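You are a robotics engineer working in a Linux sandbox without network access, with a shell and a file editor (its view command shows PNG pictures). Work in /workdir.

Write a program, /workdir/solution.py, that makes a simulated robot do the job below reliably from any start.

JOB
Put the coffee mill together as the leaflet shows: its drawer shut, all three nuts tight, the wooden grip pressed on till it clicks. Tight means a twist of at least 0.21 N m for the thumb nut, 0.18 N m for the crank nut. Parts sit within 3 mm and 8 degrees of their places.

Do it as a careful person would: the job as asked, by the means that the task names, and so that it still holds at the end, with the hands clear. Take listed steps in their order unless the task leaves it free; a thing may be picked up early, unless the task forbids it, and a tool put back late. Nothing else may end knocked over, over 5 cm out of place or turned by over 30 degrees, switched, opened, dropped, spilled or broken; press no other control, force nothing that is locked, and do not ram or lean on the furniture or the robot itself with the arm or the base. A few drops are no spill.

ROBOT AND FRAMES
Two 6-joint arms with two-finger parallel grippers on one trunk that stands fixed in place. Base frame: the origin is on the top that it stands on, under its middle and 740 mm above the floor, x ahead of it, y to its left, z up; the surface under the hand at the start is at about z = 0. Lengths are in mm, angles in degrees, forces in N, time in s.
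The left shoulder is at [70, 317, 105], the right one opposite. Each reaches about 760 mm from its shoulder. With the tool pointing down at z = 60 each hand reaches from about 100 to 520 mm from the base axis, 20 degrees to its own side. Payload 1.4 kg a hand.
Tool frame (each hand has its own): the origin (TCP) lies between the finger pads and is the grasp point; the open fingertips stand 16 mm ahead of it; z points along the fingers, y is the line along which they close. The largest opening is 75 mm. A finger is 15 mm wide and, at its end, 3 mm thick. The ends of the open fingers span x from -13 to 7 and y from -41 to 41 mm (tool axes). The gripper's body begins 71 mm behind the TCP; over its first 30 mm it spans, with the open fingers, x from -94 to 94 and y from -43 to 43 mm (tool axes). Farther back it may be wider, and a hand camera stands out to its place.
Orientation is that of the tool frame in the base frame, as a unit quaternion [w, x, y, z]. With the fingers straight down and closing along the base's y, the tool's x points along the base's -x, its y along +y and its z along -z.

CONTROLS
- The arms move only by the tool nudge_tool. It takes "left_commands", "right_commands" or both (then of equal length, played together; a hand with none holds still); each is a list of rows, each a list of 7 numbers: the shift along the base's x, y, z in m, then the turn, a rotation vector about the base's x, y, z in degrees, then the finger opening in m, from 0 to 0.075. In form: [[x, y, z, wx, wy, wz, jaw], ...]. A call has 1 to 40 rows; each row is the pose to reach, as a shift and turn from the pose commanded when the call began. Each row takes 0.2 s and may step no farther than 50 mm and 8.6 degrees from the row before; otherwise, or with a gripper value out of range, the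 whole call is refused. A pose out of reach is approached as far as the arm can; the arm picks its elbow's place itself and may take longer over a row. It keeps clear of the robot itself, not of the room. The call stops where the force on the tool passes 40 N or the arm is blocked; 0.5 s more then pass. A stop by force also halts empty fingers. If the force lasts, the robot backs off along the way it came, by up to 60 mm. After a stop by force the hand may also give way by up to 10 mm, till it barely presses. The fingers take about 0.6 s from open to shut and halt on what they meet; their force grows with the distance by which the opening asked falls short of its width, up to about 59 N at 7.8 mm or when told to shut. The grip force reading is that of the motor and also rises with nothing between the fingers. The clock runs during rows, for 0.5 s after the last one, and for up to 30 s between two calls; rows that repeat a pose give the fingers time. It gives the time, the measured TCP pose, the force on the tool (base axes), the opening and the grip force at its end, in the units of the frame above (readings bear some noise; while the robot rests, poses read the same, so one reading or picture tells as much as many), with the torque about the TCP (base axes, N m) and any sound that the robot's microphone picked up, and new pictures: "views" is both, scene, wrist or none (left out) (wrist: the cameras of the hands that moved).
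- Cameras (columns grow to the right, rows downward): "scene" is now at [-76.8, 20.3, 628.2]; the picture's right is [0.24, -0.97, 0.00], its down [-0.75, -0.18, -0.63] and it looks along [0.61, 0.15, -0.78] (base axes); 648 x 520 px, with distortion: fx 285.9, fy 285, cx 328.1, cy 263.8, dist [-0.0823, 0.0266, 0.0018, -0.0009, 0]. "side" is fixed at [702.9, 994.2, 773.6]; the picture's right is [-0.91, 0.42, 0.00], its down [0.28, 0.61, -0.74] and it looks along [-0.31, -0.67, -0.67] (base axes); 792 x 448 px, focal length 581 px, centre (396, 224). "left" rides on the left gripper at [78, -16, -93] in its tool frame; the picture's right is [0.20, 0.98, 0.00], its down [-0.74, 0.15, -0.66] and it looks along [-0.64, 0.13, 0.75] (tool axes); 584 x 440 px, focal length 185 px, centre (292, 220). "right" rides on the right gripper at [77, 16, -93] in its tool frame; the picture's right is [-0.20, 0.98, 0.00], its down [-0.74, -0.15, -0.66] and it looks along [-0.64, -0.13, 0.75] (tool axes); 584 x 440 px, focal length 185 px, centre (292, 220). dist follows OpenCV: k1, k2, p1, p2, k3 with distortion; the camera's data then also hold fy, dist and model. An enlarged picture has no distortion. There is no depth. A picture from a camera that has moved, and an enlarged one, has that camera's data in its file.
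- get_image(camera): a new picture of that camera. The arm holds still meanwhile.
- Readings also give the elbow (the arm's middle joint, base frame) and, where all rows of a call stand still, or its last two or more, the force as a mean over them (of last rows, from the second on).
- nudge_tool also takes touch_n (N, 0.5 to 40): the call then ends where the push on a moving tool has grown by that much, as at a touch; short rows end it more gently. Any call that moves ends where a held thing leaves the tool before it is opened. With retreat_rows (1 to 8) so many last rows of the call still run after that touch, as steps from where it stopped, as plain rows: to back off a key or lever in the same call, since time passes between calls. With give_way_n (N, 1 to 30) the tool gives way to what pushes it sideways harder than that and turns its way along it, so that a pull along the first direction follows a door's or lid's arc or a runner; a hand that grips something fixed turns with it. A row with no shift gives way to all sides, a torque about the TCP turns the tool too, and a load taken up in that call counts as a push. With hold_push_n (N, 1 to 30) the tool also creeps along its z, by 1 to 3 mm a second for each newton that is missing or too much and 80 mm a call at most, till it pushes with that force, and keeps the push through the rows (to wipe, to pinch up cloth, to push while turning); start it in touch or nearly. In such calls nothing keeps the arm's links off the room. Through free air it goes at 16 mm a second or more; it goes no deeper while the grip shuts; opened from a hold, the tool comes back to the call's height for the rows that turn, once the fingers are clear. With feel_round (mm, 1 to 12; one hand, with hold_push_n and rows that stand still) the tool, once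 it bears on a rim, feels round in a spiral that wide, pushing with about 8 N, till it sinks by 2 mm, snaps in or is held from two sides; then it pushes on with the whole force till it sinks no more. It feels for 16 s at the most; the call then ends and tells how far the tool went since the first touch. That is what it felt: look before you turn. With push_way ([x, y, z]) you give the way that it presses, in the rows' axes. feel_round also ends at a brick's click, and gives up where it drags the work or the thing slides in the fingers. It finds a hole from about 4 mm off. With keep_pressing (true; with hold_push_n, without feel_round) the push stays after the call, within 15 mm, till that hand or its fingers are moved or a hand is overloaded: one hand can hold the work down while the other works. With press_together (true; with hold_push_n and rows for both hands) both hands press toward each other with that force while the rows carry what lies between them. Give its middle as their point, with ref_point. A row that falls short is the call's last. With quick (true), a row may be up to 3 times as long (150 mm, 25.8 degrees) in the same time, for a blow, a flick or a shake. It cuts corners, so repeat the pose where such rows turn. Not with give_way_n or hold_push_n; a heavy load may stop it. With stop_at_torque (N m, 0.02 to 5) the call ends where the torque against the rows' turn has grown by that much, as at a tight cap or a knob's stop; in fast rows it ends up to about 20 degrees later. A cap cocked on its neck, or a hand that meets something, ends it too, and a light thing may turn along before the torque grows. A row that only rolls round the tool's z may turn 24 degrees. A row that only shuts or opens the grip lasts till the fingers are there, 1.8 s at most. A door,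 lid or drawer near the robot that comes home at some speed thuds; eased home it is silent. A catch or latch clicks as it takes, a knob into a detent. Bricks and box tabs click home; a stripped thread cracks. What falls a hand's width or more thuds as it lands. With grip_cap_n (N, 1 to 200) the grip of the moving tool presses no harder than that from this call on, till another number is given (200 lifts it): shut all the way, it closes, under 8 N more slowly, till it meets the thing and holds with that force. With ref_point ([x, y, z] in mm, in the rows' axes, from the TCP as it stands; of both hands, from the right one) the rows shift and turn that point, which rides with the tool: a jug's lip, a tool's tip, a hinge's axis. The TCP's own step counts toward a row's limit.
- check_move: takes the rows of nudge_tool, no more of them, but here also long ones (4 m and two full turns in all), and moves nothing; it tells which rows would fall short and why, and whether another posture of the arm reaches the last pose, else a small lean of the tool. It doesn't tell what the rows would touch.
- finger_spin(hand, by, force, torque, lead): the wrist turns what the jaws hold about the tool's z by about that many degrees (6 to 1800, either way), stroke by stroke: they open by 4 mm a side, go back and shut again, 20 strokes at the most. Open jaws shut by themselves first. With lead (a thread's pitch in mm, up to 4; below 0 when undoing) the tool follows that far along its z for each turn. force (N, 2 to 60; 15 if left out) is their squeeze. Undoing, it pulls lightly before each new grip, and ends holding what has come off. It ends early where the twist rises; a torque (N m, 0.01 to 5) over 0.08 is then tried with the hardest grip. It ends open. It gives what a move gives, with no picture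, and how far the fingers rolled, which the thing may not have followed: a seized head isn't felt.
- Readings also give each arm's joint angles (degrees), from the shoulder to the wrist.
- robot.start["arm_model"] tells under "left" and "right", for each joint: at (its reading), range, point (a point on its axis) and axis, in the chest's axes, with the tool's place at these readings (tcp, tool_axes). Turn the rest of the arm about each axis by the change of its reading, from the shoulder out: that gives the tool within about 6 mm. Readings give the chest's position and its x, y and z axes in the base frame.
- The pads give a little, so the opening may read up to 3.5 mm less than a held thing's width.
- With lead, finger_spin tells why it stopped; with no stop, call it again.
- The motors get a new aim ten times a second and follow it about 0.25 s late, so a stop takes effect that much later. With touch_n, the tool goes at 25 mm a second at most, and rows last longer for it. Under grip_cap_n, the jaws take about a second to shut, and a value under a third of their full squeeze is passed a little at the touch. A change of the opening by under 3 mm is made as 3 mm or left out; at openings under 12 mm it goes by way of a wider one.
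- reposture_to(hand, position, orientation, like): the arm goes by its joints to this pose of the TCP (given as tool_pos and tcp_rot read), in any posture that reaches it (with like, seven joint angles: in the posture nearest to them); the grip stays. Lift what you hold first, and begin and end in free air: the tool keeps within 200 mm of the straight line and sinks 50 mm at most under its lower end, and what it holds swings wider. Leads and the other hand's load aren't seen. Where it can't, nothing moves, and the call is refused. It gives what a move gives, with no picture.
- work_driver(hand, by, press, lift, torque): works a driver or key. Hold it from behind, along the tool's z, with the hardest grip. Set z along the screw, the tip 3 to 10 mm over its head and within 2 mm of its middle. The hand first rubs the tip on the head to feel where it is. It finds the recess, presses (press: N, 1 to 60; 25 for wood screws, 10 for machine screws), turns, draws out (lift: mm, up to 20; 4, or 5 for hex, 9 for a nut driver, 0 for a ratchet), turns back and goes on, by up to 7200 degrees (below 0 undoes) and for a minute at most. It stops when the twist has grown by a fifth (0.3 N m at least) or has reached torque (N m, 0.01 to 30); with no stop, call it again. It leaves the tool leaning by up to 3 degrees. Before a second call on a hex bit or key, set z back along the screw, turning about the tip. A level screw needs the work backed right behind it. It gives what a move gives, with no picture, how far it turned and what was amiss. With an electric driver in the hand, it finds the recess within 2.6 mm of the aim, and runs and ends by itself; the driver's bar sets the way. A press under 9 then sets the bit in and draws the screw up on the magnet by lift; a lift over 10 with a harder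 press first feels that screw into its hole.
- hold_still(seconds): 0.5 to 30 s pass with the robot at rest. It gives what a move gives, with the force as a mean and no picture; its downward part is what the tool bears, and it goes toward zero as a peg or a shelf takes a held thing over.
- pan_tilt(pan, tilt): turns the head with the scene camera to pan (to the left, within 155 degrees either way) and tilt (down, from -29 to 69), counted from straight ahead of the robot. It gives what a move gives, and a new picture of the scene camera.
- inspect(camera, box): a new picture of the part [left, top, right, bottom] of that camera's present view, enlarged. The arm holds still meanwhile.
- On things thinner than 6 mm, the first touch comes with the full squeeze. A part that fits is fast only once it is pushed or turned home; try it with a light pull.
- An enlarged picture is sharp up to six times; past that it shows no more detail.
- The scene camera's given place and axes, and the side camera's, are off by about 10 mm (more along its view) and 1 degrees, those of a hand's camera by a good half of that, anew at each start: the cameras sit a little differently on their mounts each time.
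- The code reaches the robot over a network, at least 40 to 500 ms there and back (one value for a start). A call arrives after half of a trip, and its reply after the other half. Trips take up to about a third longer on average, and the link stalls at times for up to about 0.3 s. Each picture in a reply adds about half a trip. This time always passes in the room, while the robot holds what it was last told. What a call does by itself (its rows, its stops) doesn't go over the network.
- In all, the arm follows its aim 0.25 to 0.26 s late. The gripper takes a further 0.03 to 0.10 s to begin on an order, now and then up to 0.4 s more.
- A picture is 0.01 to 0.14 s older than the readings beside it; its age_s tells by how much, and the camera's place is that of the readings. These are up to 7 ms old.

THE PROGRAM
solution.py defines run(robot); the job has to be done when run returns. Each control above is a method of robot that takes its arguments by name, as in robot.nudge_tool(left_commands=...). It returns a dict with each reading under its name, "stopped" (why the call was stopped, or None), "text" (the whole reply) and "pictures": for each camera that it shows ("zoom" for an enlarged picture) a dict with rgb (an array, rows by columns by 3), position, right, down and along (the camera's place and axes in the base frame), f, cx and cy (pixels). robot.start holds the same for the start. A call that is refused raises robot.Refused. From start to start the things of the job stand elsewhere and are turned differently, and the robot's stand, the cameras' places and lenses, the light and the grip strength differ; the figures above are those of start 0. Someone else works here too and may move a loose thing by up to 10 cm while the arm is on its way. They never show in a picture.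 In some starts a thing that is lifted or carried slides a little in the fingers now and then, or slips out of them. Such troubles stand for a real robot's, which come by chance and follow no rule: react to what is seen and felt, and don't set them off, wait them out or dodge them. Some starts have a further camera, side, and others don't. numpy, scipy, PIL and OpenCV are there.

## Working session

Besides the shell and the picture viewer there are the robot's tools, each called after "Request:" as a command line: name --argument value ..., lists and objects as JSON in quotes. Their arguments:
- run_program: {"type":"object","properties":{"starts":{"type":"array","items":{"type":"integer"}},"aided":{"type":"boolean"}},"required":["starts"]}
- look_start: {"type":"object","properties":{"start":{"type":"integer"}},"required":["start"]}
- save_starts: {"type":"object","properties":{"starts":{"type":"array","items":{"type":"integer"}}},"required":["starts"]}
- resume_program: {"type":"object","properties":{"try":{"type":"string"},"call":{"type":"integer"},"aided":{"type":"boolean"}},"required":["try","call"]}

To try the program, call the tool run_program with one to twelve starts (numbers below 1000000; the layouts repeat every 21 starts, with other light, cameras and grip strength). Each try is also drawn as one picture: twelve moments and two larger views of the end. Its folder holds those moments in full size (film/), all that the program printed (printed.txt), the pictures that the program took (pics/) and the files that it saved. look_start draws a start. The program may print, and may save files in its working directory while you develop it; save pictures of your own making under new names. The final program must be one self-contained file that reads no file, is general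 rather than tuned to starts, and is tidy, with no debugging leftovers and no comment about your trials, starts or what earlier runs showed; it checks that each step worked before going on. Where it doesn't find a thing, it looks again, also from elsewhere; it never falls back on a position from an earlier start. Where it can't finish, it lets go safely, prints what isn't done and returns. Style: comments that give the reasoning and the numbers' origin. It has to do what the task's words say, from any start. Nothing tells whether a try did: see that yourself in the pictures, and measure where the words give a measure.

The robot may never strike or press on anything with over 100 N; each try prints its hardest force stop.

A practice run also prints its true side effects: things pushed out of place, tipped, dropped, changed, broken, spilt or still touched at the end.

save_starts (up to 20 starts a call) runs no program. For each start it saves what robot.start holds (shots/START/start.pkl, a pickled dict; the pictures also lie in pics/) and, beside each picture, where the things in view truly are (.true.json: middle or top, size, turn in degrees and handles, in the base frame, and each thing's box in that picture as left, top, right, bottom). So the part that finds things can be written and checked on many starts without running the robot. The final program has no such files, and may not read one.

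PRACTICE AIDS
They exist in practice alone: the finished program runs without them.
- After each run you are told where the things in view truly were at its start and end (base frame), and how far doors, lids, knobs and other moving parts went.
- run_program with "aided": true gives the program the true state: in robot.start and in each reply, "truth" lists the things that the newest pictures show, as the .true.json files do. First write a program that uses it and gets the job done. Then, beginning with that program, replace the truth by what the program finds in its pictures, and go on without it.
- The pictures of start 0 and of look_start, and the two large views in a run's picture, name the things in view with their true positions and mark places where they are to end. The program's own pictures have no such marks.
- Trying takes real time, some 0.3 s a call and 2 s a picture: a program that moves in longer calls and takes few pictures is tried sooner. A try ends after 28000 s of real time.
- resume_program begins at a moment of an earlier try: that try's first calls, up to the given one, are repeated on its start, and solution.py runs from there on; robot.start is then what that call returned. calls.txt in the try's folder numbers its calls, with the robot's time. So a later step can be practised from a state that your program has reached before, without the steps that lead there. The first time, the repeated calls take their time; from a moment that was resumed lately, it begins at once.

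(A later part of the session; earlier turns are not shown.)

```bash
cd /workdir && ls -la . src tmp runs && wc -l src/*.py && cat src/a_geom.py src/b_mesh.py
```

```text
.:
total 184
drwxr-xr-x  9 agent agent  4096 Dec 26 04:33 .
drwxr-xr-x 22 root  root   4096 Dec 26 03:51 ..
drwxr-xr-x  2 agent agent  4096 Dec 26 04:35 __pycache__
-rw-r--r--  1 agent agent  1837 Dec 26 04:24 dev.py
-rw-r--r--  1 agent agent 47785 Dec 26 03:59 layouts.json
-rwxr-xr-x  1 agent agent   111 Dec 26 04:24 mk
-rw-r--r--  1 agent agent   688 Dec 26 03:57 mont.py
drwxr-xr-x  2 agent agent  4096 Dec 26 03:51 pics
-rwxr-xr-x  1 agent agent   133 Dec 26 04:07 py
drwxr-xr-x 18 agent agent  4096 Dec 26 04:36 runs
-rw-r--r--  1 agent agent  2271 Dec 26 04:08 shapefit.py
drwxr-xr-x 22 agent agent  4096 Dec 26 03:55 shots
-rw-r--r--  1 agent agent 72428 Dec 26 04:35 solution.py
drwxr-xr-x  2 agent agent  4096 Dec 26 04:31 src
drwxr-xr-x  3 agent agent  4096 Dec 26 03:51 start0
-rw-r--r--  1 agent agent   468 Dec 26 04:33 sv.py
drwxr-xr-x  2 agent agent  4096 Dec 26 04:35 tmp

runs:
total 72
drwxr-xr-x 18 agent agent 4096 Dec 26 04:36 .
drwxr-xr-x  9 agent agent 4096 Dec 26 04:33 ..
drwxr-xr-x  4 agent agent 4096 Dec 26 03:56 002_start7
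drwxr-xr-x  4 agent agent 4096 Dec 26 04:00 003_start7
drwxr-xr-x  4 agent agent 4096 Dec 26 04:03 004_start10
drwxr-xr-x  4 agent agent 4096 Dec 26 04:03 004_start13
drwxr-xr-x  4 agent agent 4096 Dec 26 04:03 004_start3
drwxr-xr-x  4 agent agent 4096 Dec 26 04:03 004_start9
drwxr-xr-x  4 agent agent 4096 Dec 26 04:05 005_start7
drwxr-xr-x  4 agent agent 4096 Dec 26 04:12 006_start9
drwxr-xr-x  4 agent agent 4096 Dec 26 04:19 007_start9
drwxr-xr-x  4 agent agent 4096 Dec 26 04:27 008_start13
drwxr-xr-x  4 agent agent 4096 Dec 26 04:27 008_start24
drwxr-xr-x  4 agent agent 4096 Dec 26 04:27 008_start31
drwxr-xr-x  4 agent agent 4096 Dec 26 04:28 008_start9
drwxr-xr-x  4 agent agent 4096 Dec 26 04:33 009_start13
drwxr-xr-x  4 agent agent 4096 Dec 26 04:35 010_start13
drwxr-xr-x  4 agent agent 4096 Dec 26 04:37 011_start13

src:
total 96
drwxr-xr-x 2 agent agent  4096 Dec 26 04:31 .
drwxr-xr-x 9 agent agent  4096 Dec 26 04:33 ..
-rw-r--r-- 1 agent agent  5723 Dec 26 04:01 a_geom.py
-rw-r--r-- 1 agent agent  4321 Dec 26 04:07 b_mesh.py
-rw-r--r-- 1 agent agent  7110 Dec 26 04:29 c_parts.py
-rw-r--r-- 1 agent agent 15095 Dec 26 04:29 d_vision.py
-rw-r--r-- 1 agent agent  5980 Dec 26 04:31 e_bearings.py
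-rw-r--r-- 1 agent agent  8798 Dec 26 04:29 f_room.py
-rw-r--r-- 1 agent agent  7269 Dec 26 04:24 g_rig.py
-rw-r--r-- 1 agent agent  5744 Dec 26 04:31 h_bench.py
-rw-r--r-- 1 agent agent  3212 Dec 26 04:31 j_hands.py
-rw-r--r-- 1 agent agent  3111 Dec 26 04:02 x_basic.py
-rw-r--r-- 1 agent agent  3557 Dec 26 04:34 x_dev.py

tmp:
total 9776
drwxr-xr-x 2 agent agent    4096 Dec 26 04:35 .
drwxr-xr-x 9 agent agent    4096 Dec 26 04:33 ..
-rw-r--r-- 1 agent agent     278 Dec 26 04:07 C7.pkl
-rw-r--r-- 1 agent agent 1069572 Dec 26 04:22 b.png
-rw-r--r-- 1 agent agent    7962 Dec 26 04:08 caseT.pkl
-rw-r--r-- 1 agent agent    1308 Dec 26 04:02 e1.py
-rw-r--r-- 1 agent agent    1103 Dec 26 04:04 e2.py
-rw-r--r-- 1 agent agent     981 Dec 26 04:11 e3.py
-rw-r--r-- 1 agent agent    1541 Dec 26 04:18 e4.py
-rw-r--r-- 1 agent agent    3901 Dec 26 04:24 e5.py
-rw-r--r-- 1 agent agent    1543 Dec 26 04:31 e6.py
-rw-r--r-- 1 agent agent     873 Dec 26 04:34 e7.py
-rw-r--r-- 1 agent agent    1075 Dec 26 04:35 e8.py
-rw-r--r-- 1 agent agent    3011 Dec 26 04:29 f.py
-rw-r--r-- 1 agent agent    1320 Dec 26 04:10 k.py
-rw-r--r-- 1 agent agent   47017 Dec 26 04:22 kin.pkl
-rw-r--r-- 1 agent agent     944 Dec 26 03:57 lay.py
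-rw-r--r-- 1 agent agent    1661 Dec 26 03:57 lay2.py
-rw-r--r-- 1 agent agent     908 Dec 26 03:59 lay3.py
-rw-r--r-- 1 agent agent    1266 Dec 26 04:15 lay4.py
-rw-r--r-- 1 agent agent    4544 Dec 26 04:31 lib1.py
-rw-r--r-- 1 agent agent      46 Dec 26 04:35 log.txt
-rw-r--r-- 1 agent agent 2756678 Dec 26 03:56 m0.png
-rw-r--r-- 1 agent agent 2467154 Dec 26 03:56 m12.png
-rw-r--r-- 1 agent agent  921026 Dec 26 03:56 m18.png
-rw-r--r-- 1 agent agent 2627771 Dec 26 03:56 m6.png
-rw-r--r-- 1 agent agent    1458 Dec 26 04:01 pnp.py
-rw-r--r-- 1 agent agent       0 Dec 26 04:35 replies.txt
-rw-r--r-- 1 agent agent     566 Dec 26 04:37 t.py
-rw-r--r-- 1 agent agent    2115 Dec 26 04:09 t2.py
-rw-r--r-- 1 agent agent    3736 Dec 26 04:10 t3.py
  181 src/a_geom.py
   94 src/b_mesh.py
  121 src/c_parts.py
  282 src/d_vision.py
  133 src/e_bearings.py
  171 src/f_room.py
  145 src/g_rig.py
  114 src/h_bench.py
   69 src/j_hands.py
   59 src/x_basic.py
   59 src/x_dev.py
 1428 total
import itertools
import math
import time

import cv2
import numpy as np
from scipy import ndimage, optimize
from scipy.spatial.transform import Rotation

# --------------------------------------------------------------------------------------
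# Poses. A pose is a 4 x 4 matrix; lengths are in mm and angles in degrees throughout.
# --------------------------------------------------------------------------------------

X, Y, Z = np.eye(3)


def vec(*values):
    return np.array(values, float)


def unit(v):
    v = np.asarray(v, float)
    return v / (np.linalg.norm(v) + 1e-12)


def norm(v):
    return float(np.linalg.norm(v))


def wrap(angle, period=360.0):
    return (angle + period / 2) % period - period / 2


def rot(rotvec):
    """Rotation matrix of a rotation vector in degrees."""
    return cv2.Rodrigues(np.radians(np.asarray(rotvec, float)))[0]


def rotvec(R):
    return np.degrees(Rotation.from_matrix(R[:3, :3]).as_rotvec())


def rx(a):
    c, s = math.cos(math.radians(a)), math.sin(math.radians(a))
    return np.array([[1, 0, 0], [0, c, -s], [0, s, c]])


def ry(a):
    c, s = math.cos(math.radians(a)), math.sin(math.radians(a))
    return np.array([[c, 0, s], [0, 1, 0], [-s, 0, c]])


def rz(a):
    c, s = math.cos(math.radians(a)), math.sin(math.radians(a))
    return np.array([[c, -s, 0], [s, c, 0], [0, 0, 1]])


def pose(p=(0, 0, 0), R=None):
    T = np.eye(4)
    T[:3, 3] = p
    if R is not None:
        T[:3, :3] = R
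    return T


def flat(x, y, yaw=0.0, z=0.0):
    """Pose of a thing that stands upright."""
    return pose((x, y, z), rz(yaw))


def inv(T):
    return pose(-T[:3, :3].T @ T[:3, 3], T[:3, :3].T)


def apply(T, points):
    return np.asarray(points, float) @ T[:3, :3].T + T[:3, 3]


def shifted(T, shift):
    return pose(T[:3, 3] + shift, T[:3, :3])


def turned(T, turn, about):
    """T turned by a rotation vector (base axes) about a point."""
    R = rot(turn)
    return pose(about + R @ (T[:3, 3] - about), R @ T[:3, :3])


def between(A, B, share):
    turn = rotvec(B[:3, :3] @ A[:3, :3].T)
    return pose(A[:3, 3] + share * (B[:3, 3] - A[:3, 3]), rot(share * turn) @ A[:3, :3])


def apart(A, B):
    """Distance and angle between two poses."""
    return norm(A[:3, 3] - B[:3, 3]), norm(rotvec(A[:3, :3] @ B[:3, :3].T))


def heading(v):
    return math.degrees(math.atan2(v[1], v[0]))


def along(angle):
    return rz(angle)[:, 0]


def yaw_of(T):
    return heading(T[:3, 0])


def tilt_of(T):
    return math.degrees(math.acos(np.clip(T[2, 2], -1, 1)))


def tool_rot(facing, lean=0.0):
    """Tool axes with the jaws closing level. The hand camera looks toward `facing`; a positive
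    lean tips the fingers that way too (camera low), a negative one lifts the camera."""
    return rz(facing) @ ry(180 - lean)


# --------------------------------------------------------------------------------------
# Arm kinematics. The link lengths and ranges are those of robot.start["arm_model"].
# Joints, alike for both arms: azimuth, shoulder, elbow, wrist pitch, wrist yaw, roll.
# --------------------------------------------------------------------------------------

SIDES = ("left", "right")
ARM_FOOT = {"left": vec(60, 300, 105), "right": vec(60, -300, 105)}
SHOULDER_OUT, UPPER_ARM, FOREARM, WRIST = 20.0, 264.0, vec(-60, 0, 245), 74.0
HAND = vec(44, 0, 166.3)            # the TCP, from where the wrist's yaw and roll axes cross
FOREARM_LENGTH = norm(FOREARM)
FOREARM_BEND = math.degrees(math.atan2(-FOREARM[0], FOREARM[2]))
# The elbow is straight at FOREARM_BEND; it is kept 10 degrees short of that, where the arm
# could no longer follow a row outward. The rest stay 4 degrees inside their stops.
JOINT_LOW = vec(-144, -84, FOREARM_BEND + 10, -84, -80, -114)
JOINT_HIGH = vec(144, 114, 171, 85, 80, 114)


def joints_from_reading(side, angles):
    sign = -1 if side == "left" else 1
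    return vec(sign * angles[0], angles[1], angles[3], angles[4], sign * (angles[5] - 90), sign * angles[6])


def arm_points(side, q):
    """Shoulder, elbow, wrist, the wrist's crossing point, and the tool's pose."""
    R = rz(q[0])
    shoulder = ARM_FOOT[side] + R[:, 0] * SHOULDER_OUT
    elbow = shoulder + R @ ry(q[1])[:, 2] * UPPER_ARM
    wrist = elbow + R @ ry(q[1] + q[2]) @ FOREARM
    R = R @ ry(q[1] + q[2] + q[3])
    cross = wrist + R[:, 2] * WRIST
    R = R @ rx(q[4]) @ rz(q[5])
    return shoulder, elbow, wrist, cross, pose(cross + R @ HAND, R)


def forward(side, q):
    return arm_points(side, q)[4]


def solve_arm(side, T):
    """Joint angles for a tool pose, whatever their ranges; None if the arm is too short."""
    d = T[:3, 3] - T[:3, :3] @ HAND - ARM_FOOT[side]
    azimuth = heading(d)
    M = rz(-azimuth) @ T[:3, :3]
    yaw = math.asin(max(-1.0, min(1.0, -M[1, 2])))
    pitch = math.atan2(M[0, 2], M[2, 2]) % (2 * math.pi)
    roll = math.atan2(M[1, 0], M[1, 1])
    out = math.hypot(d[0], d[1]) - SHOULDER_OUT - WRIST * math.sin(pitch)
    up = d[2] - WRIST * math.cos(pitch)
    cosine = (out ** 2 + up ** 2 - UPPER_ARM ** 2 - FOREARM_LENGTH ** 2) / (2 * UPPER_ARM * FOREARM_LENGTH)
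    if abs(cosine) > 1:
        return None
    bend = math.acos(cosine)
    shoulder = math.atan2(out, up) - math.atan2(FOREARM_LENGTH * math.sin(bend), UPPER_ARM + FOREARM_LENGTH * cosine)
    shoulder, elbow = math.degrees(shoulder), math.degrees(bend) + FOREARM_BEND
    return vec(azimuth, shoulder, elbow, math.degrees(pitch) - shoulder - elbow, math.degrees(yaw), math.degrees(roll))


def slack(side, T):
    """Degrees that the tightest joint has left at this tool pose; below 0 it is out of reach."""
    q = solve_arm(side, T)
    return -99.0 if q is None else float(min((q - JOINT_LOW).min(), (JOINT_HIGH - q).min()))


# --------------------------------------------------------------------------------------
# Meshes, for drawing a thing's edges into a picture and for telling what hides what.
# --------------------------------------------------------------------------------------

class Mesh:
    """Triangles, each with the name of its paint, and the edges between them."""

    def __init__(self, points, faces, paints, edges=None):
        self.points, self.faces, self.paints = np.asarray(points, float), np.asarray(faces), np.asarray(paints)
        a, b, c = self.points[self.faces].transpose(1, 0, 2)
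        normals = np.cross(b - a, c - a)
        self.areas = np.linalg.norm(normals, axis=1) / 2
        self.normals = normals / (2 * self.areas[:, None] + 1e-12)
        self.edges = self._find_edges() if edges is None else edges      # two ends, two faces
        left, right = self.edges[:, 2], self.edges[:, 3]
        # A bend of over 28 degrees, or a change of paint, shows as a line from any side.
        self.creased = (((self.normals[left] * self.normals[right]).sum(1) < 0.88)
                        | (self.paints[left] != self.paints[right]))

    def _find_edges(self):
        owner = {}
        for k, (a, b, c) in enumerate(self.faces.tolist()):
            owner.update({(a, b): k, (b, c): k, (c, a): k})
        return np.array([(a, b, k, owner[b, a]) for (a, b), k in owner.items() if a < b and (b, a) in owner])

    def __add__(self, other):
        n, m = len(self.points), len(self.faces)
        return Mesh(np.vstack([self.points, other.points]), np.vstack([self.faces, other.faces + n]),
                    np.concatenate([self.paints, other.paints]), np.vstack([self.edges, other.edges + (n, n, m, m)]))

    def at(self, T):
        return Mesh(apply(T, self.points), self.faces, self.paints, self.edges)


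def join(meshes):
    return sum(meshes[1:], meshes[0])


def loft(loops, paint, hollow=False):
    """Skin over anticlockwise loops of equally many points, from the bottom up. A hollow body's
    loops go up outside and down inside; any other gets a cap at each end."""
    loops = np.asarray(loops, float)
    count, n = loops.shape[:2]
    paints = [paint] * (count + 1) if isinstance(paint, str) else list(paint)
    i, j = np.arange(n), (np.arange(n) + 1) % n
    points, faces, colours = list(loops.reshape(-1, 3)), [], []
    for k in range(count if hollow else count - 1):
        low, high = k * n, (k + 1) % count * n
        faces += [np.c_[low + i, low + j, high + j], np.c_[low + i, high + j, high + i]]
        colours += [paints[k]] * (2 * n)
    if not hollow:
        points += [loops[0].mean(0), loops[-1].mean(0)]
        top = (count - 1) * n
        faces += [np.c_[j, i, np.full(n, count * n)], np.c_[top + i, top + j, np.full(n, count * n + 1)]]
        colours += [paints[0]] * n + [paints[count - 2]] * n
    return Mesh(points, np.vstack(faces), colours)


def level(outline, z):
    return np.c_[outline, np.full(len(outline), float(z))]


def circle(radius, n=36):
    a = np.arange(n) * 2 * np.pi / n
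    # The corners stand out by as much as the sides fall short, so the mean radius is true.
    return np.c_[np.cos(a), np.sin(a)] * radius * (1 + (np.pi / n) ** 2 / 3)


def polygon(flats, sides, n=36, first=0.0):
    """A regular polygon, given across its flats, drawn with n points; a corner lies at `first`."""
    a = np.radians(first) + np.arange(n) * 2 * np.pi / n
    off = (a - np.radians(first)) % (2 * np.pi / sides) - np.pi / sides
    return np.c_[np.cos(a), np.sin(a)] * (flats / 2 / np.cos(off))[:, None]


def rounded(width, depth, radius, per_corner=5):
    corners = ((1, 1), (-1, 1), (-1, -1), (1, -1))
    return np.array([vec(sx * (width / 2 - radius), sy * (depth / 2 - radius)) + radius * along(90 * k + a)[:2]
                     for k, (sx, sy) in enumerate(corners) for a in np.linspace(0, 90, per_corner)])


def lathe(profile, paint, hollow=True, n=36):
    """A turned part from (radius, height) pairs."""
    return loft([level(circle(r, n), z) for r, z in profile], paint, hollow)


def prism(outline, low, high, paint):
    return loft([level(outline, low), level(outline, high)], paint)


def cuboid(x0, x1, y0, y1, z0, z1, paint):
    return prism(np.array([(x0, y0), (x1, y0), (x1, y1), (x0, y1)], float), z0, z1, paint)
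```

```bash
cd /workdir && cat src/c_parts.py src/d_vision.py
```

```text
# --------------------------------------------------------------------------------------
# The mill's parts. Sizes were measured by fitting these meshes to enlarged pictures.
# A part's frame lies at the bottom of its bore, z up. For keeping clear of it, a part is a
# few upright blocks: (x, y, half length, half width, rounding, bottom, top).
# --------------------------------------------------------------------------------------

CASE_TOP, HEX_FLOOR, STUD_OUT, STUD_TOP = 89.0, 81.0, 60.0, 109.0
SPINDLE_FOOT, SPINDLE_LENGTH, SQUARE_TOP = 67.0, 141.0, 128.0
CRANK_THROW = 70.0


def post(radius, low, high, x=0.0, y=0.0):
    return x, y, 0, 0, radius, low, high


def slab(x0, x1, y0, y1, low, high, rounding=0.0):
    return (x0 + x1) / 2, (y0 + y1) / 2, (x1 - x0) / 2 - rounding, (y1 - y0) / 2 - rounding, rounding, low, high


def ring(radius, height, paint):
    return lathe([(radius, 0), (radius, height), (4.8, height), (4.8, 0)], paint)


def stadium(x0, x1, radius):
    return np.array([vec(x, 0) + radius * along(a + turn)[:2] for x, turn in ((x1, 0), (x0, 180))
                     for a in np.linspace(-90, 90, 13)])


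def case_mesh():
    plate = rounded(156, 120, 6)
    recess = polygon(37.1, 6, 6)[[0, 1, 1, 1, 1, 2, 2, 2, 2, 3, 3, 4, 4, 4, 4, 5, 5, 5, 5, 0]] + plate * 1e-5
    stud = lathe([(3.9, CASE_TOP), (3.9, STUD_TOP - 1), (2.9, STUD_TOP)], "steel", False, 24)
    return join([cuboid(-75.5, 75.5, -79.7, 63.7, 0, 14, "plinth"),
                 cuboid(-65.8, -30.3, -54.9, 54.9, 14, 54, "walnut"), cuboid(30.3, 65.8, -54.9, 54.9, 14, 54, "walnut"),
                 cuboid(-65.8, 65.8, -54.9, 54.9, 54, 79, "walnut"), cuboid(-25, 25, -55.4, -54.9, 64.8, 75.3, "label"),
                 loft([level(plate, 81.2), level(plate, CASE_TOP), level(recess, CASE_TOP), level(recess, 79)], "walnut", True),
                 lathe([(7.9, 81), (7.9, 81.2), (4.25, 81.2), (4.25, 81)], "steel"),
                 stud.at(flat(STUD_OUT, 0)), stud.at(flat(-STUD_OUT, 0))])


def drawer_mesh():
    outer = np.array([(-26, 0), (26, 0), (26, 96), (-26, 96)], float)
    inner = np.array([(-22.3, 3.7), (22.3, 3.7), (22.3, 92.3), (-22.3, 92.3)])
    knob = lathe([(5.5, 0), (8.9, 18.5), (5.9, 22.5)], "brass", False, 24)
    return join([loft([level(outer, 0), level(outer, 35.5), level(inner, 35.5), level(inner, 3)], "beech"),
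                 cuboid(-35, 35, -7, 0, 0, 44, "beech"), knob.at(pose((0, -7, 23), rx(90)))])


def hopper_mesh():
    cup = lathe([(28.9, 0), (28.9, 5.2), (25.1, 5.2), (28.1, 22), (29, 58.3), (25.5, 58.3), (23.5, 20), (20, 0)], "red")
    lug = prism(stadium(20, STUD_OUT, 14.9), 0, 5.2, "red") + lathe([(4.9, 5.2), (4.9, 5.21)], "red", False).at(flat(STUD_OUT, 0))
    return join([cup, lug, lug.at(flat(0, 0, 180))])


def crank_mesh():
    hub = circle(11.9, 32)
    hole = polygon(7.2, 4, 32, 45)[np.arange(32) - 4]
    pin = lathe([(10.9, 0), (10.9, 10), (4, 10), (4, 28)], ["iron", "iron", "steel"], False)
    return join([loft([level(hub, 0), level(hub, 13.6), level(hole, 13.6), level(hole, 0)], "iron", True),
                 cuboid(9.6, CRANK_THROW - 8.4, -7, 7, 0, 10, "iron"), pin.at(flat(CRANK_THROW, 0))])


def spindle_mesh():
    return join([lathe([(4, 0), (4, 14), (8, 14), (8, 18)], "steel", False, 24),
                 prism(polygon(6, 4, 4, 45), 18, SQUARE_TOP, "steel"),
                 lathe([(3, SQUARE_TOP), (3, SPINDLE_LENGTH - 0.8), (2.2, SPINDLE_LENGTH)], "steel", False, 24)])


class Kind:
    """A sort of part. `period` is the turn after which it looks the same, 0 if it is round."""

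    def __init__(self, name, mesh, blocks=None, period=0):
        self.name, self.mesh, self.period = name, mesh, period
        low, high = mesh.points.min(0), mesh.points.max(0)
        self.middle, self.height = (low + high) / 2, high[2]
        self.radius = float(np.linalg.norm(mesh.points[:, :2] - self.middle[:2], axis=1).max())
        self.blocks = np.array(blocks or [post(self.radius, 0, self.height)], float)


CASE = Kind("mill case", case_mesh(), [slab(-76, 76, -80, 64, 0, 14), slab(-66, 66, -55, 55, 14, 81),
                                       slab(-78, 78, -60, 60, 81, CASE_TOP, 6),
                                       post(4, CASE_TOP, STUD_TOP, STUD_OUT), post(4, CASE_TOP, STUD_TOP, -STUD_OUT)], 360)
BLOCK = Kind("spindle's block", prism(rounded(60.4, 60.4, 2, 3), 0, 24, "beech"), [slab(-30, 30, -30, 30, 0, 24)], 90)
DRAWER = Kind("drawer", drawer_mesh(), [slab(-26, 26, 0, 96, 0, 36), slab(-35, 35, -7, 0, 0, 44), slab(-9, 9, -30, -7, 14, 32)], 360)
BURR = Kind("outer burr", loft([level(polygon(35.4, 6), 0), level(polygon(35.4, 6), 21), level(circle(13.9), 21),
                                level(circle(14.1), 0)], "steel", True), period=60)
SPINDLE = Kind("spindle", spindle_mesh(), [post(8, 14, 18), post(4.5, 0, SPINDLE_LENGTH)], 90)
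WASHER = Kind("thrust washer", ring(9.5, 8, "bronze"))
CONE = Kind("cone burr", lathe([(12, 0), (12, 4.8), (8, 22), (4.8, 22), (4.8, 0)], "steel"))
SLEEVE = Kind("sleeve", ring(9, 27, "white"))
HOPPER = Kind("hopper", hopper_mesh(), [post(29, 0, 58.5), slab(-75, 75, -15, 15, 0, 5.2, 15)], 180)
THUMB_NUT = Kind("thumb nut", lathe([(8, 0), (8, 3.5), (14.4, 3.5), (14.4, 15), (4.4, 15), (4.4, 0)], "black"))
COVER = Kind("hopper cover", lathe([(23.7, 0), (23.7, 7), (29, 7), (29, 16), (4.8, 16), (4.8, 0)], "black"))
GRIND_RING = Kind("grind ring", ring(18.5, 12, "brass"))
LOCK_RING = Kind("lock ring", ring(13, 8, "blue"))
CRANK = Kind("crank arm", crank_mesh(), [post(12, 0, 14), slab(0, CRANK_THROW, -7, 7, 0, 10),
                                         post(11, 0, 10, CRANK_THROW), post(4, 10, 28, CRANK_THROW)], 360)
CRANK_NUT = Kind("crank nut", lathe([(13.7, 0), (13.7, 15.3), (10, 18), (4, 20)], "steel", False))
GRIP = Kind("wooden grip", lathe([(3.8, 10), (3.8, 0), (12, 0), (12, 20.7), (13.9, 28), (12.8, 34), (5, 38)], "beech", False))

# --------------------------------------------------------------------------------------
# The hand, in the tool frame. A finger is a plate that widens and thickens toward its root.
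# Its sections were fitted to the hand camera's pictures: z; the front edge's x at the inner and
# outer face; the back edge's x; how far the inner face stands back; the thickness.
# --------------------------------------------------------------------------------------

FINGER = np.array([(-60, 11.8, 7.2, -88, 3.5, 26), (-50, 11.8, 7.2, -63.8, 2.95, 21.7), (-28, 11.9, 7.4, -44, 1.75, 12.5),
                   (-11.9, 8, 5.7, -29.7, 0.75, 7.55), (2.4, 10.5, 5.7, -17.3, 0.1, 5), (15.3, 5.4, 5.4, -5.5, 0.1, 2.85)])
FINGER_TIP = vec(0, 0, 15.3)


def finger_mesh(gap):
    """Both fingers at an opening. They are matt black, so only their outline shows."""
    loops = np.array([[(inner, back_off, z), (outer, thick, z), (back, back_off + 3.1 - 0.1 * z, z), (back, back_off, z)]
                      for z, inner, outer, back, back_off, thick in FINGER])
    one = loft(loops + (0, gap / 2, 0), "black")
    both = one + Mesh(one.points * (1, -1, 1), one.faces[:, ::-1], one.paints)
    both.creased[:] = False
    return both


# --------------------------------------------------------------------------------------
# Pictures, and fitting a mesh to the edges in them.
# --------------------------------------------------------------------------------------

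class View:
    """An undistorted picture with its camera's pose (axes: right, down, along)."""

    def __init__(self, picture, camera=None):
        self.rgb = np.ascontiguousarray(picture["rgb"])
        self.f, self.centre = float(picture["f"]), vec(picture["cx"], picture["cy"]) - 0.5
        self.size = vec(*self.rgb.shape[1::-1])
        self.camera = camera_pose(picture) if camera is None else camera
        self.hiders = []            # meshes in the camera's own frame, such as the fingers
        # The root lifts the faint edges between dark faces; the blur takes the grain out.
        self.smooth = cv2.GaussianBlur(np.sqrt(self.rgb.astype(np.float32) + 8) * 16, (0, 0), 0.9)
        self._blurred, self._grain = {1: self.smooth}, {}

    def local(self, points):
        return (np.asarray(points, float) - self.camera[:3, 3]) @ self.camera[:3, :3]

    def pixels(self, local):
        return local[..., :2] / np.maximum(local[..., 2:], 1e-3) * self.f + self.centre

    def project(self, points):
        return self.pixels(self.local(points))

    def inside(self, pixels, margin=2):
        return ((pixels > margin) & (pixels < self.size - 1 - margin)).all(-1)

    def rays(self, pixels):
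        d = (np.asarray(pixels, float) - self.centre) / self.f
        return np.concatenate([d, np.ones(d.shape[:-1] + (1,))], -1) @ self.camera[:3, :3].T

    def on_level(self, pixels, z):
        """Where the lines of sight through these pixels meet the height z."""
        d, eye = self.rays(pixels), self.camera[:3, 3]
        return eye + d * ((z - eye[2]) / np.minimum(d[..., 2:], -1e-3))

    def sample(self, pixels, image=None):
        at = np.asarray(pixels, np.float32)
        grid = at.reshape(len(at), -1, 2)
        image = self.smooth if image is None else image
        values = cv2.remap(image, grid, None, cv2.INTER_LINEAR, borderMode=cv2.BORDER_REPLICATE)
        return values.reshape(at.shape[:-1] + image.shape[2:])

    def blurred(self, scale):
        if scale not in self._blurred:
            self._blurred[scale] = cv2.GaussianBlur(self.smooth, (0, 0), 0.6 * scale)
        return self._blurred[scale]

    def grain(self, shrink):
        """Edge directions (as doubled angles, so their sense doesn't count), each weighted from
        0 for a plain face to 1 for a clear edge, in the picture made `shrink` times smaller."""
        if shrink not in self._grain:
            image = np.ascontiguousarray(self.blurred(shrink)[::shrink, ::shrink])
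            gx, gy = (cv2.Sobel(image, cv2.CV_32F, *d, scale=1 / 8) for d in ((1, 0), (0, 1)))
            xx, yy, xy = (gx * gx).sum(2), (gy * gy).sum(2), (gx * gy).sum(2)
            full = xx + yy + 16.0 * shrink ** 0.5
            self._grain[shrink] = np.dstack([(xx - yy) / full, 2 * xy / full])
        return self._grain[shrink]


def camera_pose(picture):
    u, _, vt = np.linalg.svd(np.column_stack([picture["right"], picture["down"], picture["along"]]))
    return pose(picture["position"], u @ vt)


def hidden(local_points, solids, tolerance=0.6):
    """Which points lie behind a face of these (points, faces) pairs, all in the camera's frame."""
    found = np.zeros(len(local_points), bool)
    if not len(local_points):
        return found
    distance = np.linalg.norm(local_points, axis=1)
    rays = (local_points / distance[:, None]).astype(np.float32)
    for points, faces in solids:
        a, b, c = points[faces].transpose(1, 0, 2)
        walls = np.stack([np.cross(a, b), np.cross(b, c), np.cross(c, a)])
        volume = (walls[0] * c).sum(1)
        walls, volume = walls[:, volume < -1e-6].astype(np.float32), volume[volume < -1e-6]
        i, k = np.nonzero((rays @ walls[0].T <= 0) & (rays @ walls[1].T <= 0) & (rays @ walls[2].T <= 0))
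        reach = volume[k] / np.minimum((walls[:, k].sum(0) * rays[i]).sum(1), -1e-9)
        found[i[reach < distance[i] - tolerance]] = True
    return found


def solids_in(view, mesh, T, others):
    placed = [(mesh, T)] + list(others)
    return [(view.local(apply(P, m.points)), m.faces) for m, P in placed] + [(m.points, m.faces) for m in view.hiders]


def outline(view, mesh, T, others=(), count=350):
    """Points spread evenly along the mesh's visible edges: (edge number, share of its length)."""
    local = view.local(apply(T, mesh.points))
    eye = apply(inv(T), view.camera[:3, 3])
    front = ((eye - mesh.points[mesh.faces[:, 0]]) * mesh.normals).sum(1) > 0
    a, b, left, right = mesh.edges.T
    drawn = (front[left] != front[right]) | (mesh.creased & front[left])
    drawn = np.nonzero(drawn & (local[a, 2] > 12) & (local[b, 2] > 12))[0]
    if not len(drawn):
        return drawn, np.zeros(0)
    at = view.pixels(local)
    ends = np.cumsum(np.minimum(np.linalg.norm(at[a[drawn]] - at[b[drawn]], axis=1), 900) + 1e-9)
    marks = np.arange(0.5, ends[-1], max(2.0, ends[-1] / (3 * count)))
    k = np.searchsorted(ends, marks)
    share = 1 - (ends[k] - marks) / np.diff(ends, prepend=0)[k]
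    edge = drawn[k]
    points = local[a[edge]] + share[:, None] * (local[b[edge]] - local[a[edge]])
    keep = np.nonzero(view.inside(view.pixels(points), 4))[0]
    keep = keep[np.linspace(0, len(keep) - 1, min(len(keep), 2 * count)).astype(int)]
    keep = keep[~hidden(points[keep], solids_in(view, mesh, T, others))]
    return edge[keep], share[keep]


def edge_points(mesh, edge, share):
    """The points themselves and their edges' directions, in the mesh's frame."""
    a, b = mesh.points[mesh.edges[edge, 0]], mesh.points[mesh.edges[edge, 1]]
    return a + share[:, None] * (b - a), (b - a) / (np.linalg.norm(b - a, axis=1, keepdims=True) + 1e-12)


def drawn_at(view, T, points, directions):
    """Where edge points fall in the picture, and the unit normals of their edges there."""
    at = view.project(apply(T, points))
    run = view.project(apply(T, points + 0.1 * directions)) - at
    run /= np.linalg.norm(run, axis=1, keepdims=True) + 1e-12
    return at, np.c_[-run[:, 1], run[:, 0]]


def nearest_edges(view, at, normals, reach):
    """For each point, the offset along its normal to the likeliest edge within reach (pixels),
    and how clear that edge is, from 0 to 1."""
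    scale = 1 if reach < 8 else 2 if reach < 16 else 4      # a wide search heeds bold edges only
    steps = np.arange(-math.ceil(reach / scale) - 2, math.ceil(reach / scale) + 2.01, 0.5) * scale
    run = np.c_[normals[:, 1], -normals[:, 0]]
    line = at[:, None] + steps[None, :, None] * normals[:, None]
    profile = sum(view.sample(line + s * run[:, None], view.blurred(scale)) for s in (-2.0, 0.0, 2.0)) / 3
    slope = np.linalg.norm(profile[:, 4:] - profile[:, :-4], axis=2) / 2
    before, here, after = slope[:, :-2], slope[:, 1:-1], slope[:, 2:]
    offsets = steps[3:-3]
    clear = here ** 2 / (here ** 2 + 3.0 ** 2 * scale)
    worth = np.where((here >= before) & (here > after), clear * np.exp(-0.5 * (offsets / (0.6 * reach)) ** 2), 0)
    i, k = np.arange(len(at)), worth.argmax(1)
    fine = 0.25 * (before - after)[i, k] / np.minimum((before - 2 * here + after)[i, k], -1e-6)
    return offsets[k] + scale * np.clip(fine, -0.25, 0.25), np.where(worth[i, k] > 0, clear[i, k], 0)


def best_shifts(view, at, normals, reach, shrink, count=1):
    """The shifts of the whole outline, within reach (pixels), that lay it best on the edges."""
    grain = view.grain(shrink)
    r = int(reach / shrink) + 1
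    spots = np.round(at / shrink).astype(int)
    low, high = spots.min(0), spots.max(0) + 1
    template = np.zeros((high[1] - low[1], high[0] - low[0], 2), np.float32)
    np.add.at(template, (spots[:, 1] - low[1], spots[:, 0] - low[0]),
              np.c_[normals[:, 0] ** 2 - normals[:, 1] ** 2, 2 * normals[:, 0] * normals[:, 1]])
    padded = np.pad(grain, ((r + 1, r + 1), (r + 1, r + 1), (0, 0)))
    window = padded[low[1] + 1:high[1] + 2 * r + 1, low[0] + 1:high[0] + 2 * r + 1]
    score = cv2.matchTemplate(np.ascontiguousarray(window), template, cv2.TM_CCORR) / len(at)
    y, x = np.mgrid[-r:r + 1, -r:r + 1]
    score *= 1 - 0.15 * (x * x + y * y) / r ** 2
    peaks = np.argwhere(score == ndimage.maximum_filter(score, 5))
    peaks = peaks[np.argsort(-score[peaks[:, 0], peaks[:, 1]])[:count]]
    return [(float(score[j, i]), vec(i - r, j - r) * shrink) for j, i in peaks]


def spread(shift, turn, axes=None):
    """Covariance of a pose's error (shift, then turn) from standard deviations along given axes."""
    A = np.kron(np.eye(2), np.eye(3) if axes is None else axes[:3, :3])
    return A @ np.diag(np.r_[np.broadcast_to(shift, 3), np.broadcast_to(turn, 3)] ** 2 + 1e-8) @ A.T


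def stepped(T, step, pivot):
    """T after a step (shift, turn about the pivot) in base axes."""
    return shifted(turned(T, step[3:], pivot), step[:3])


def motion_rows(view, world, pivot):
    """How the pixels of these points move with each of a step's six numbers."""
    local = view.local(world)
    dx = np.c_[np.ones(len(local)), np.zeros(len(local)), -local[:, 0] / local[:, 2]]
    dy = np.c_[np.zeros(len(local)), np.ones(len(local)), -local[:, 1] / local[:, 2]]
    d = np.stack([dx, dy], 1) @ view.camera[:3, :3].T * (view.f / local[:, 2])[:, None, None]
    return np.concatenate([d, np.cross((world - pivot)[:, None], d) * np.pi / 180], 2)


class Fit:
    """A fitted pose: its covariance, and the share of the outline that lies on real edges."""

    def __init__(self, T, cover=0.0, count=0, covariance=None, step=None, strain=0.0):
        self.T, self.cover, self.count, self.covariance = T, cover, count, covariance
        self.step, self.strain = np.zeros(6) if step is None else step, strain

    @property
    def p(self):
        return self.T[:3, 3]

    def merit(self):
        return self.cover - 0.004 * self.strain ** 2


def refine(views, mesh, T0, prior, pivot, others=(), step=None, reaches=(7, 5, 3.5, 2.5, 2), count=350):
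    """Gauss-Newton on the distances between the drawn and the seen edges, held toward T0 by the prior."""
    step = np.zeros(6) if step is None else step.copy()
    stiffness = np.linalg.inv(prior)
    fit = Fit(T0)
    for round_, reach in enumerate(reaches):
        T = stepped(T0, step, pivot)
        if round_ in (0, len(reaches) - 3):
            marks = [edge_points(mesh, *outline(view, mesh, T, others, count)) for view in views]
        rows, misses, clears = [], [], []
        for view, (points, directions) in zip(views, marks):
            if len(points):
                at, normals = drawn_at(view, T, points, directions)
                miss, clear = nearest_edges(view, at, normals, reach)
                rows.append(np.einsum("nk,nkj->nj", normals, motion_rows(view, apply(T, points), pivot + step[:3])))
                misses.append(miss)
                clears.append(clear)
        if sum(map(len, misses)) < 12:
            return Fit(T)
        J, miss, clear = np.vstack(rows), np.concatenate(misses), np.concatenate(clears)
        change = np.zeros(6)
        for _ in range(4):
            left = miss - J @ change
            # Neighbouring points err alike, so all of them together count as 60 of 0.5 px each.
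            weight = clear / (1 + (left / (0.3 * reach)) ** 2) ** 2 * min(1, 60 / len(miss)) / max(0.5, reach / 8) ** 2
            information = J.T @ (J * weight[:, None]) + stiffness
            change = np.linalg.solve(information, J.T @ (weight * miss) - stiffness @ step)
        step += change
        cover = float(np.mean(clear * np.exp(-0.5 * ((miss - J @ change) / 1.2) ** 2)))
        fit = Fit(stepped(T0, step, pivot), cover, len(miss), np.linalg.inv(information), step,
                  float(np.sqrt(step @ stiffness @ step)))
    return fit


def locate(view, mesh, T0, prior, pivot=None, others=(), turns=(0,), tries=2, more_views=(), restarts=0):
    """Find a mesh near T0: slide its outline over the picture as far as the prior allows, at
    each of the turns about its own axis, then refine the best places from coarse to fine.
    Restarts shake the best fit loose from where it may have caught on the wrong edges."""
    pivot = apply(T0, mesh.points.mean(0)) if pivot is None else pivot
    starts = []
    for turn in turns:
        T = T0 @ pose(R=rz(turn))
        points, directions = edge_points(mesh, *outline(view, mesh, T, others, 200))
        if len(points) < 12:
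            continue
        rows = motion_rows(view, apply(T, points), pivot)
        G = rows.mean(0)
        scatter = G @ prior @ G.T + np.eye(2) * 0.01
        reach = min(3 * math.sqrt(np.linalg.eigvalsh(scatter)[1]) + 3, 300)
        gain = prior @ G.T @ np.linalg.inv(scatter)
        # What a shift can't mend: how far the outline may still be warped, in pixels.
        rest = prior - gain @ G @ prior
        warp = math.sqrt(np.einsum("nki,ij,nkj->", rows, rest, rows) / len(rows))
        # The outline is tried nearer and farther too, along the way it warps most.
        root = np.linalg.cholesky(rest + 1e-9 * np.eye(6))
        worst = root @ np.linalg.svd(rows.reshape(-1, 6) @ root, full_matrices=False)[2][0]
        for share in (0,) if warp < 2 else (0, -1.2, 1.2) if warp < 6 else (0, -0.7, 0.7, -1.4, 1.4, -2.1, 2.1):
            at, normals = drawn_at(view, stepped(T, share * worst, pivot), points, directions)
            seen = view.inside(at)
            if seen.sum() >= 12:
                shrink = 4 if warp > 6 else 2 if warp > 2 or reach > 60 and np.ptp(at, axis=0).max() > 70 else 1
                starts += [(score * (1 - 0.02 * share ** 2), T, share * worst + gain @ shift, warp)
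                           for score, shift in best_shifts(view, at[seen], normals[seen], reach, shrink, tries)]
    starts.sort(key=lambda start: -start[0])
    fits = [refine([view, *more_views], mesh, T, prior, pivot, others, step,
                   [r for r in (24, 16, 11) if r < 2 * warp] + [7, 5, 3.5, 2.5, 2])
            for score, T, step, warp in starts[:tries] if score > 0.6 * starts[0][0]]
    best = max(fits, key=Fit.merit, default=Fit(T0))
    dice = np.random.default_rng(0)
    for attempt in range(restarts if fits else 0):
        # Two starts that end at one well covered place are enough.
        if best.cover > 0.6 and sum(fit.cover > best.cover - 0.03 for fit in fits) >= 2:
            break
        origin = stepped(best.T, np.r_[-best.step[:3], 0, 0, 0], pivot)
        origin = stepped(origin, np.r_[0, 0, 0, -best.step[3:]], pivot)
        shake = np.linalg.cholesky(prior) @ dice.normal(0, 0.25 + 0.25 * (attempt % 3), 6)
        # The outline's middle stays where it was found; only its warp changes.
        fits.append(refine([view, *more_views], mesh, origin, prior, pivot, others, best.step + shake - gain @ G @ shake,
                           [r for r in (32, 24, 16, 16, 11, 11) if r < 3 * warp] + [7, 7, 5, 3.5, 2.5, 2], 200))
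        best = max(fits, key=Fit.merit)
    return best
```

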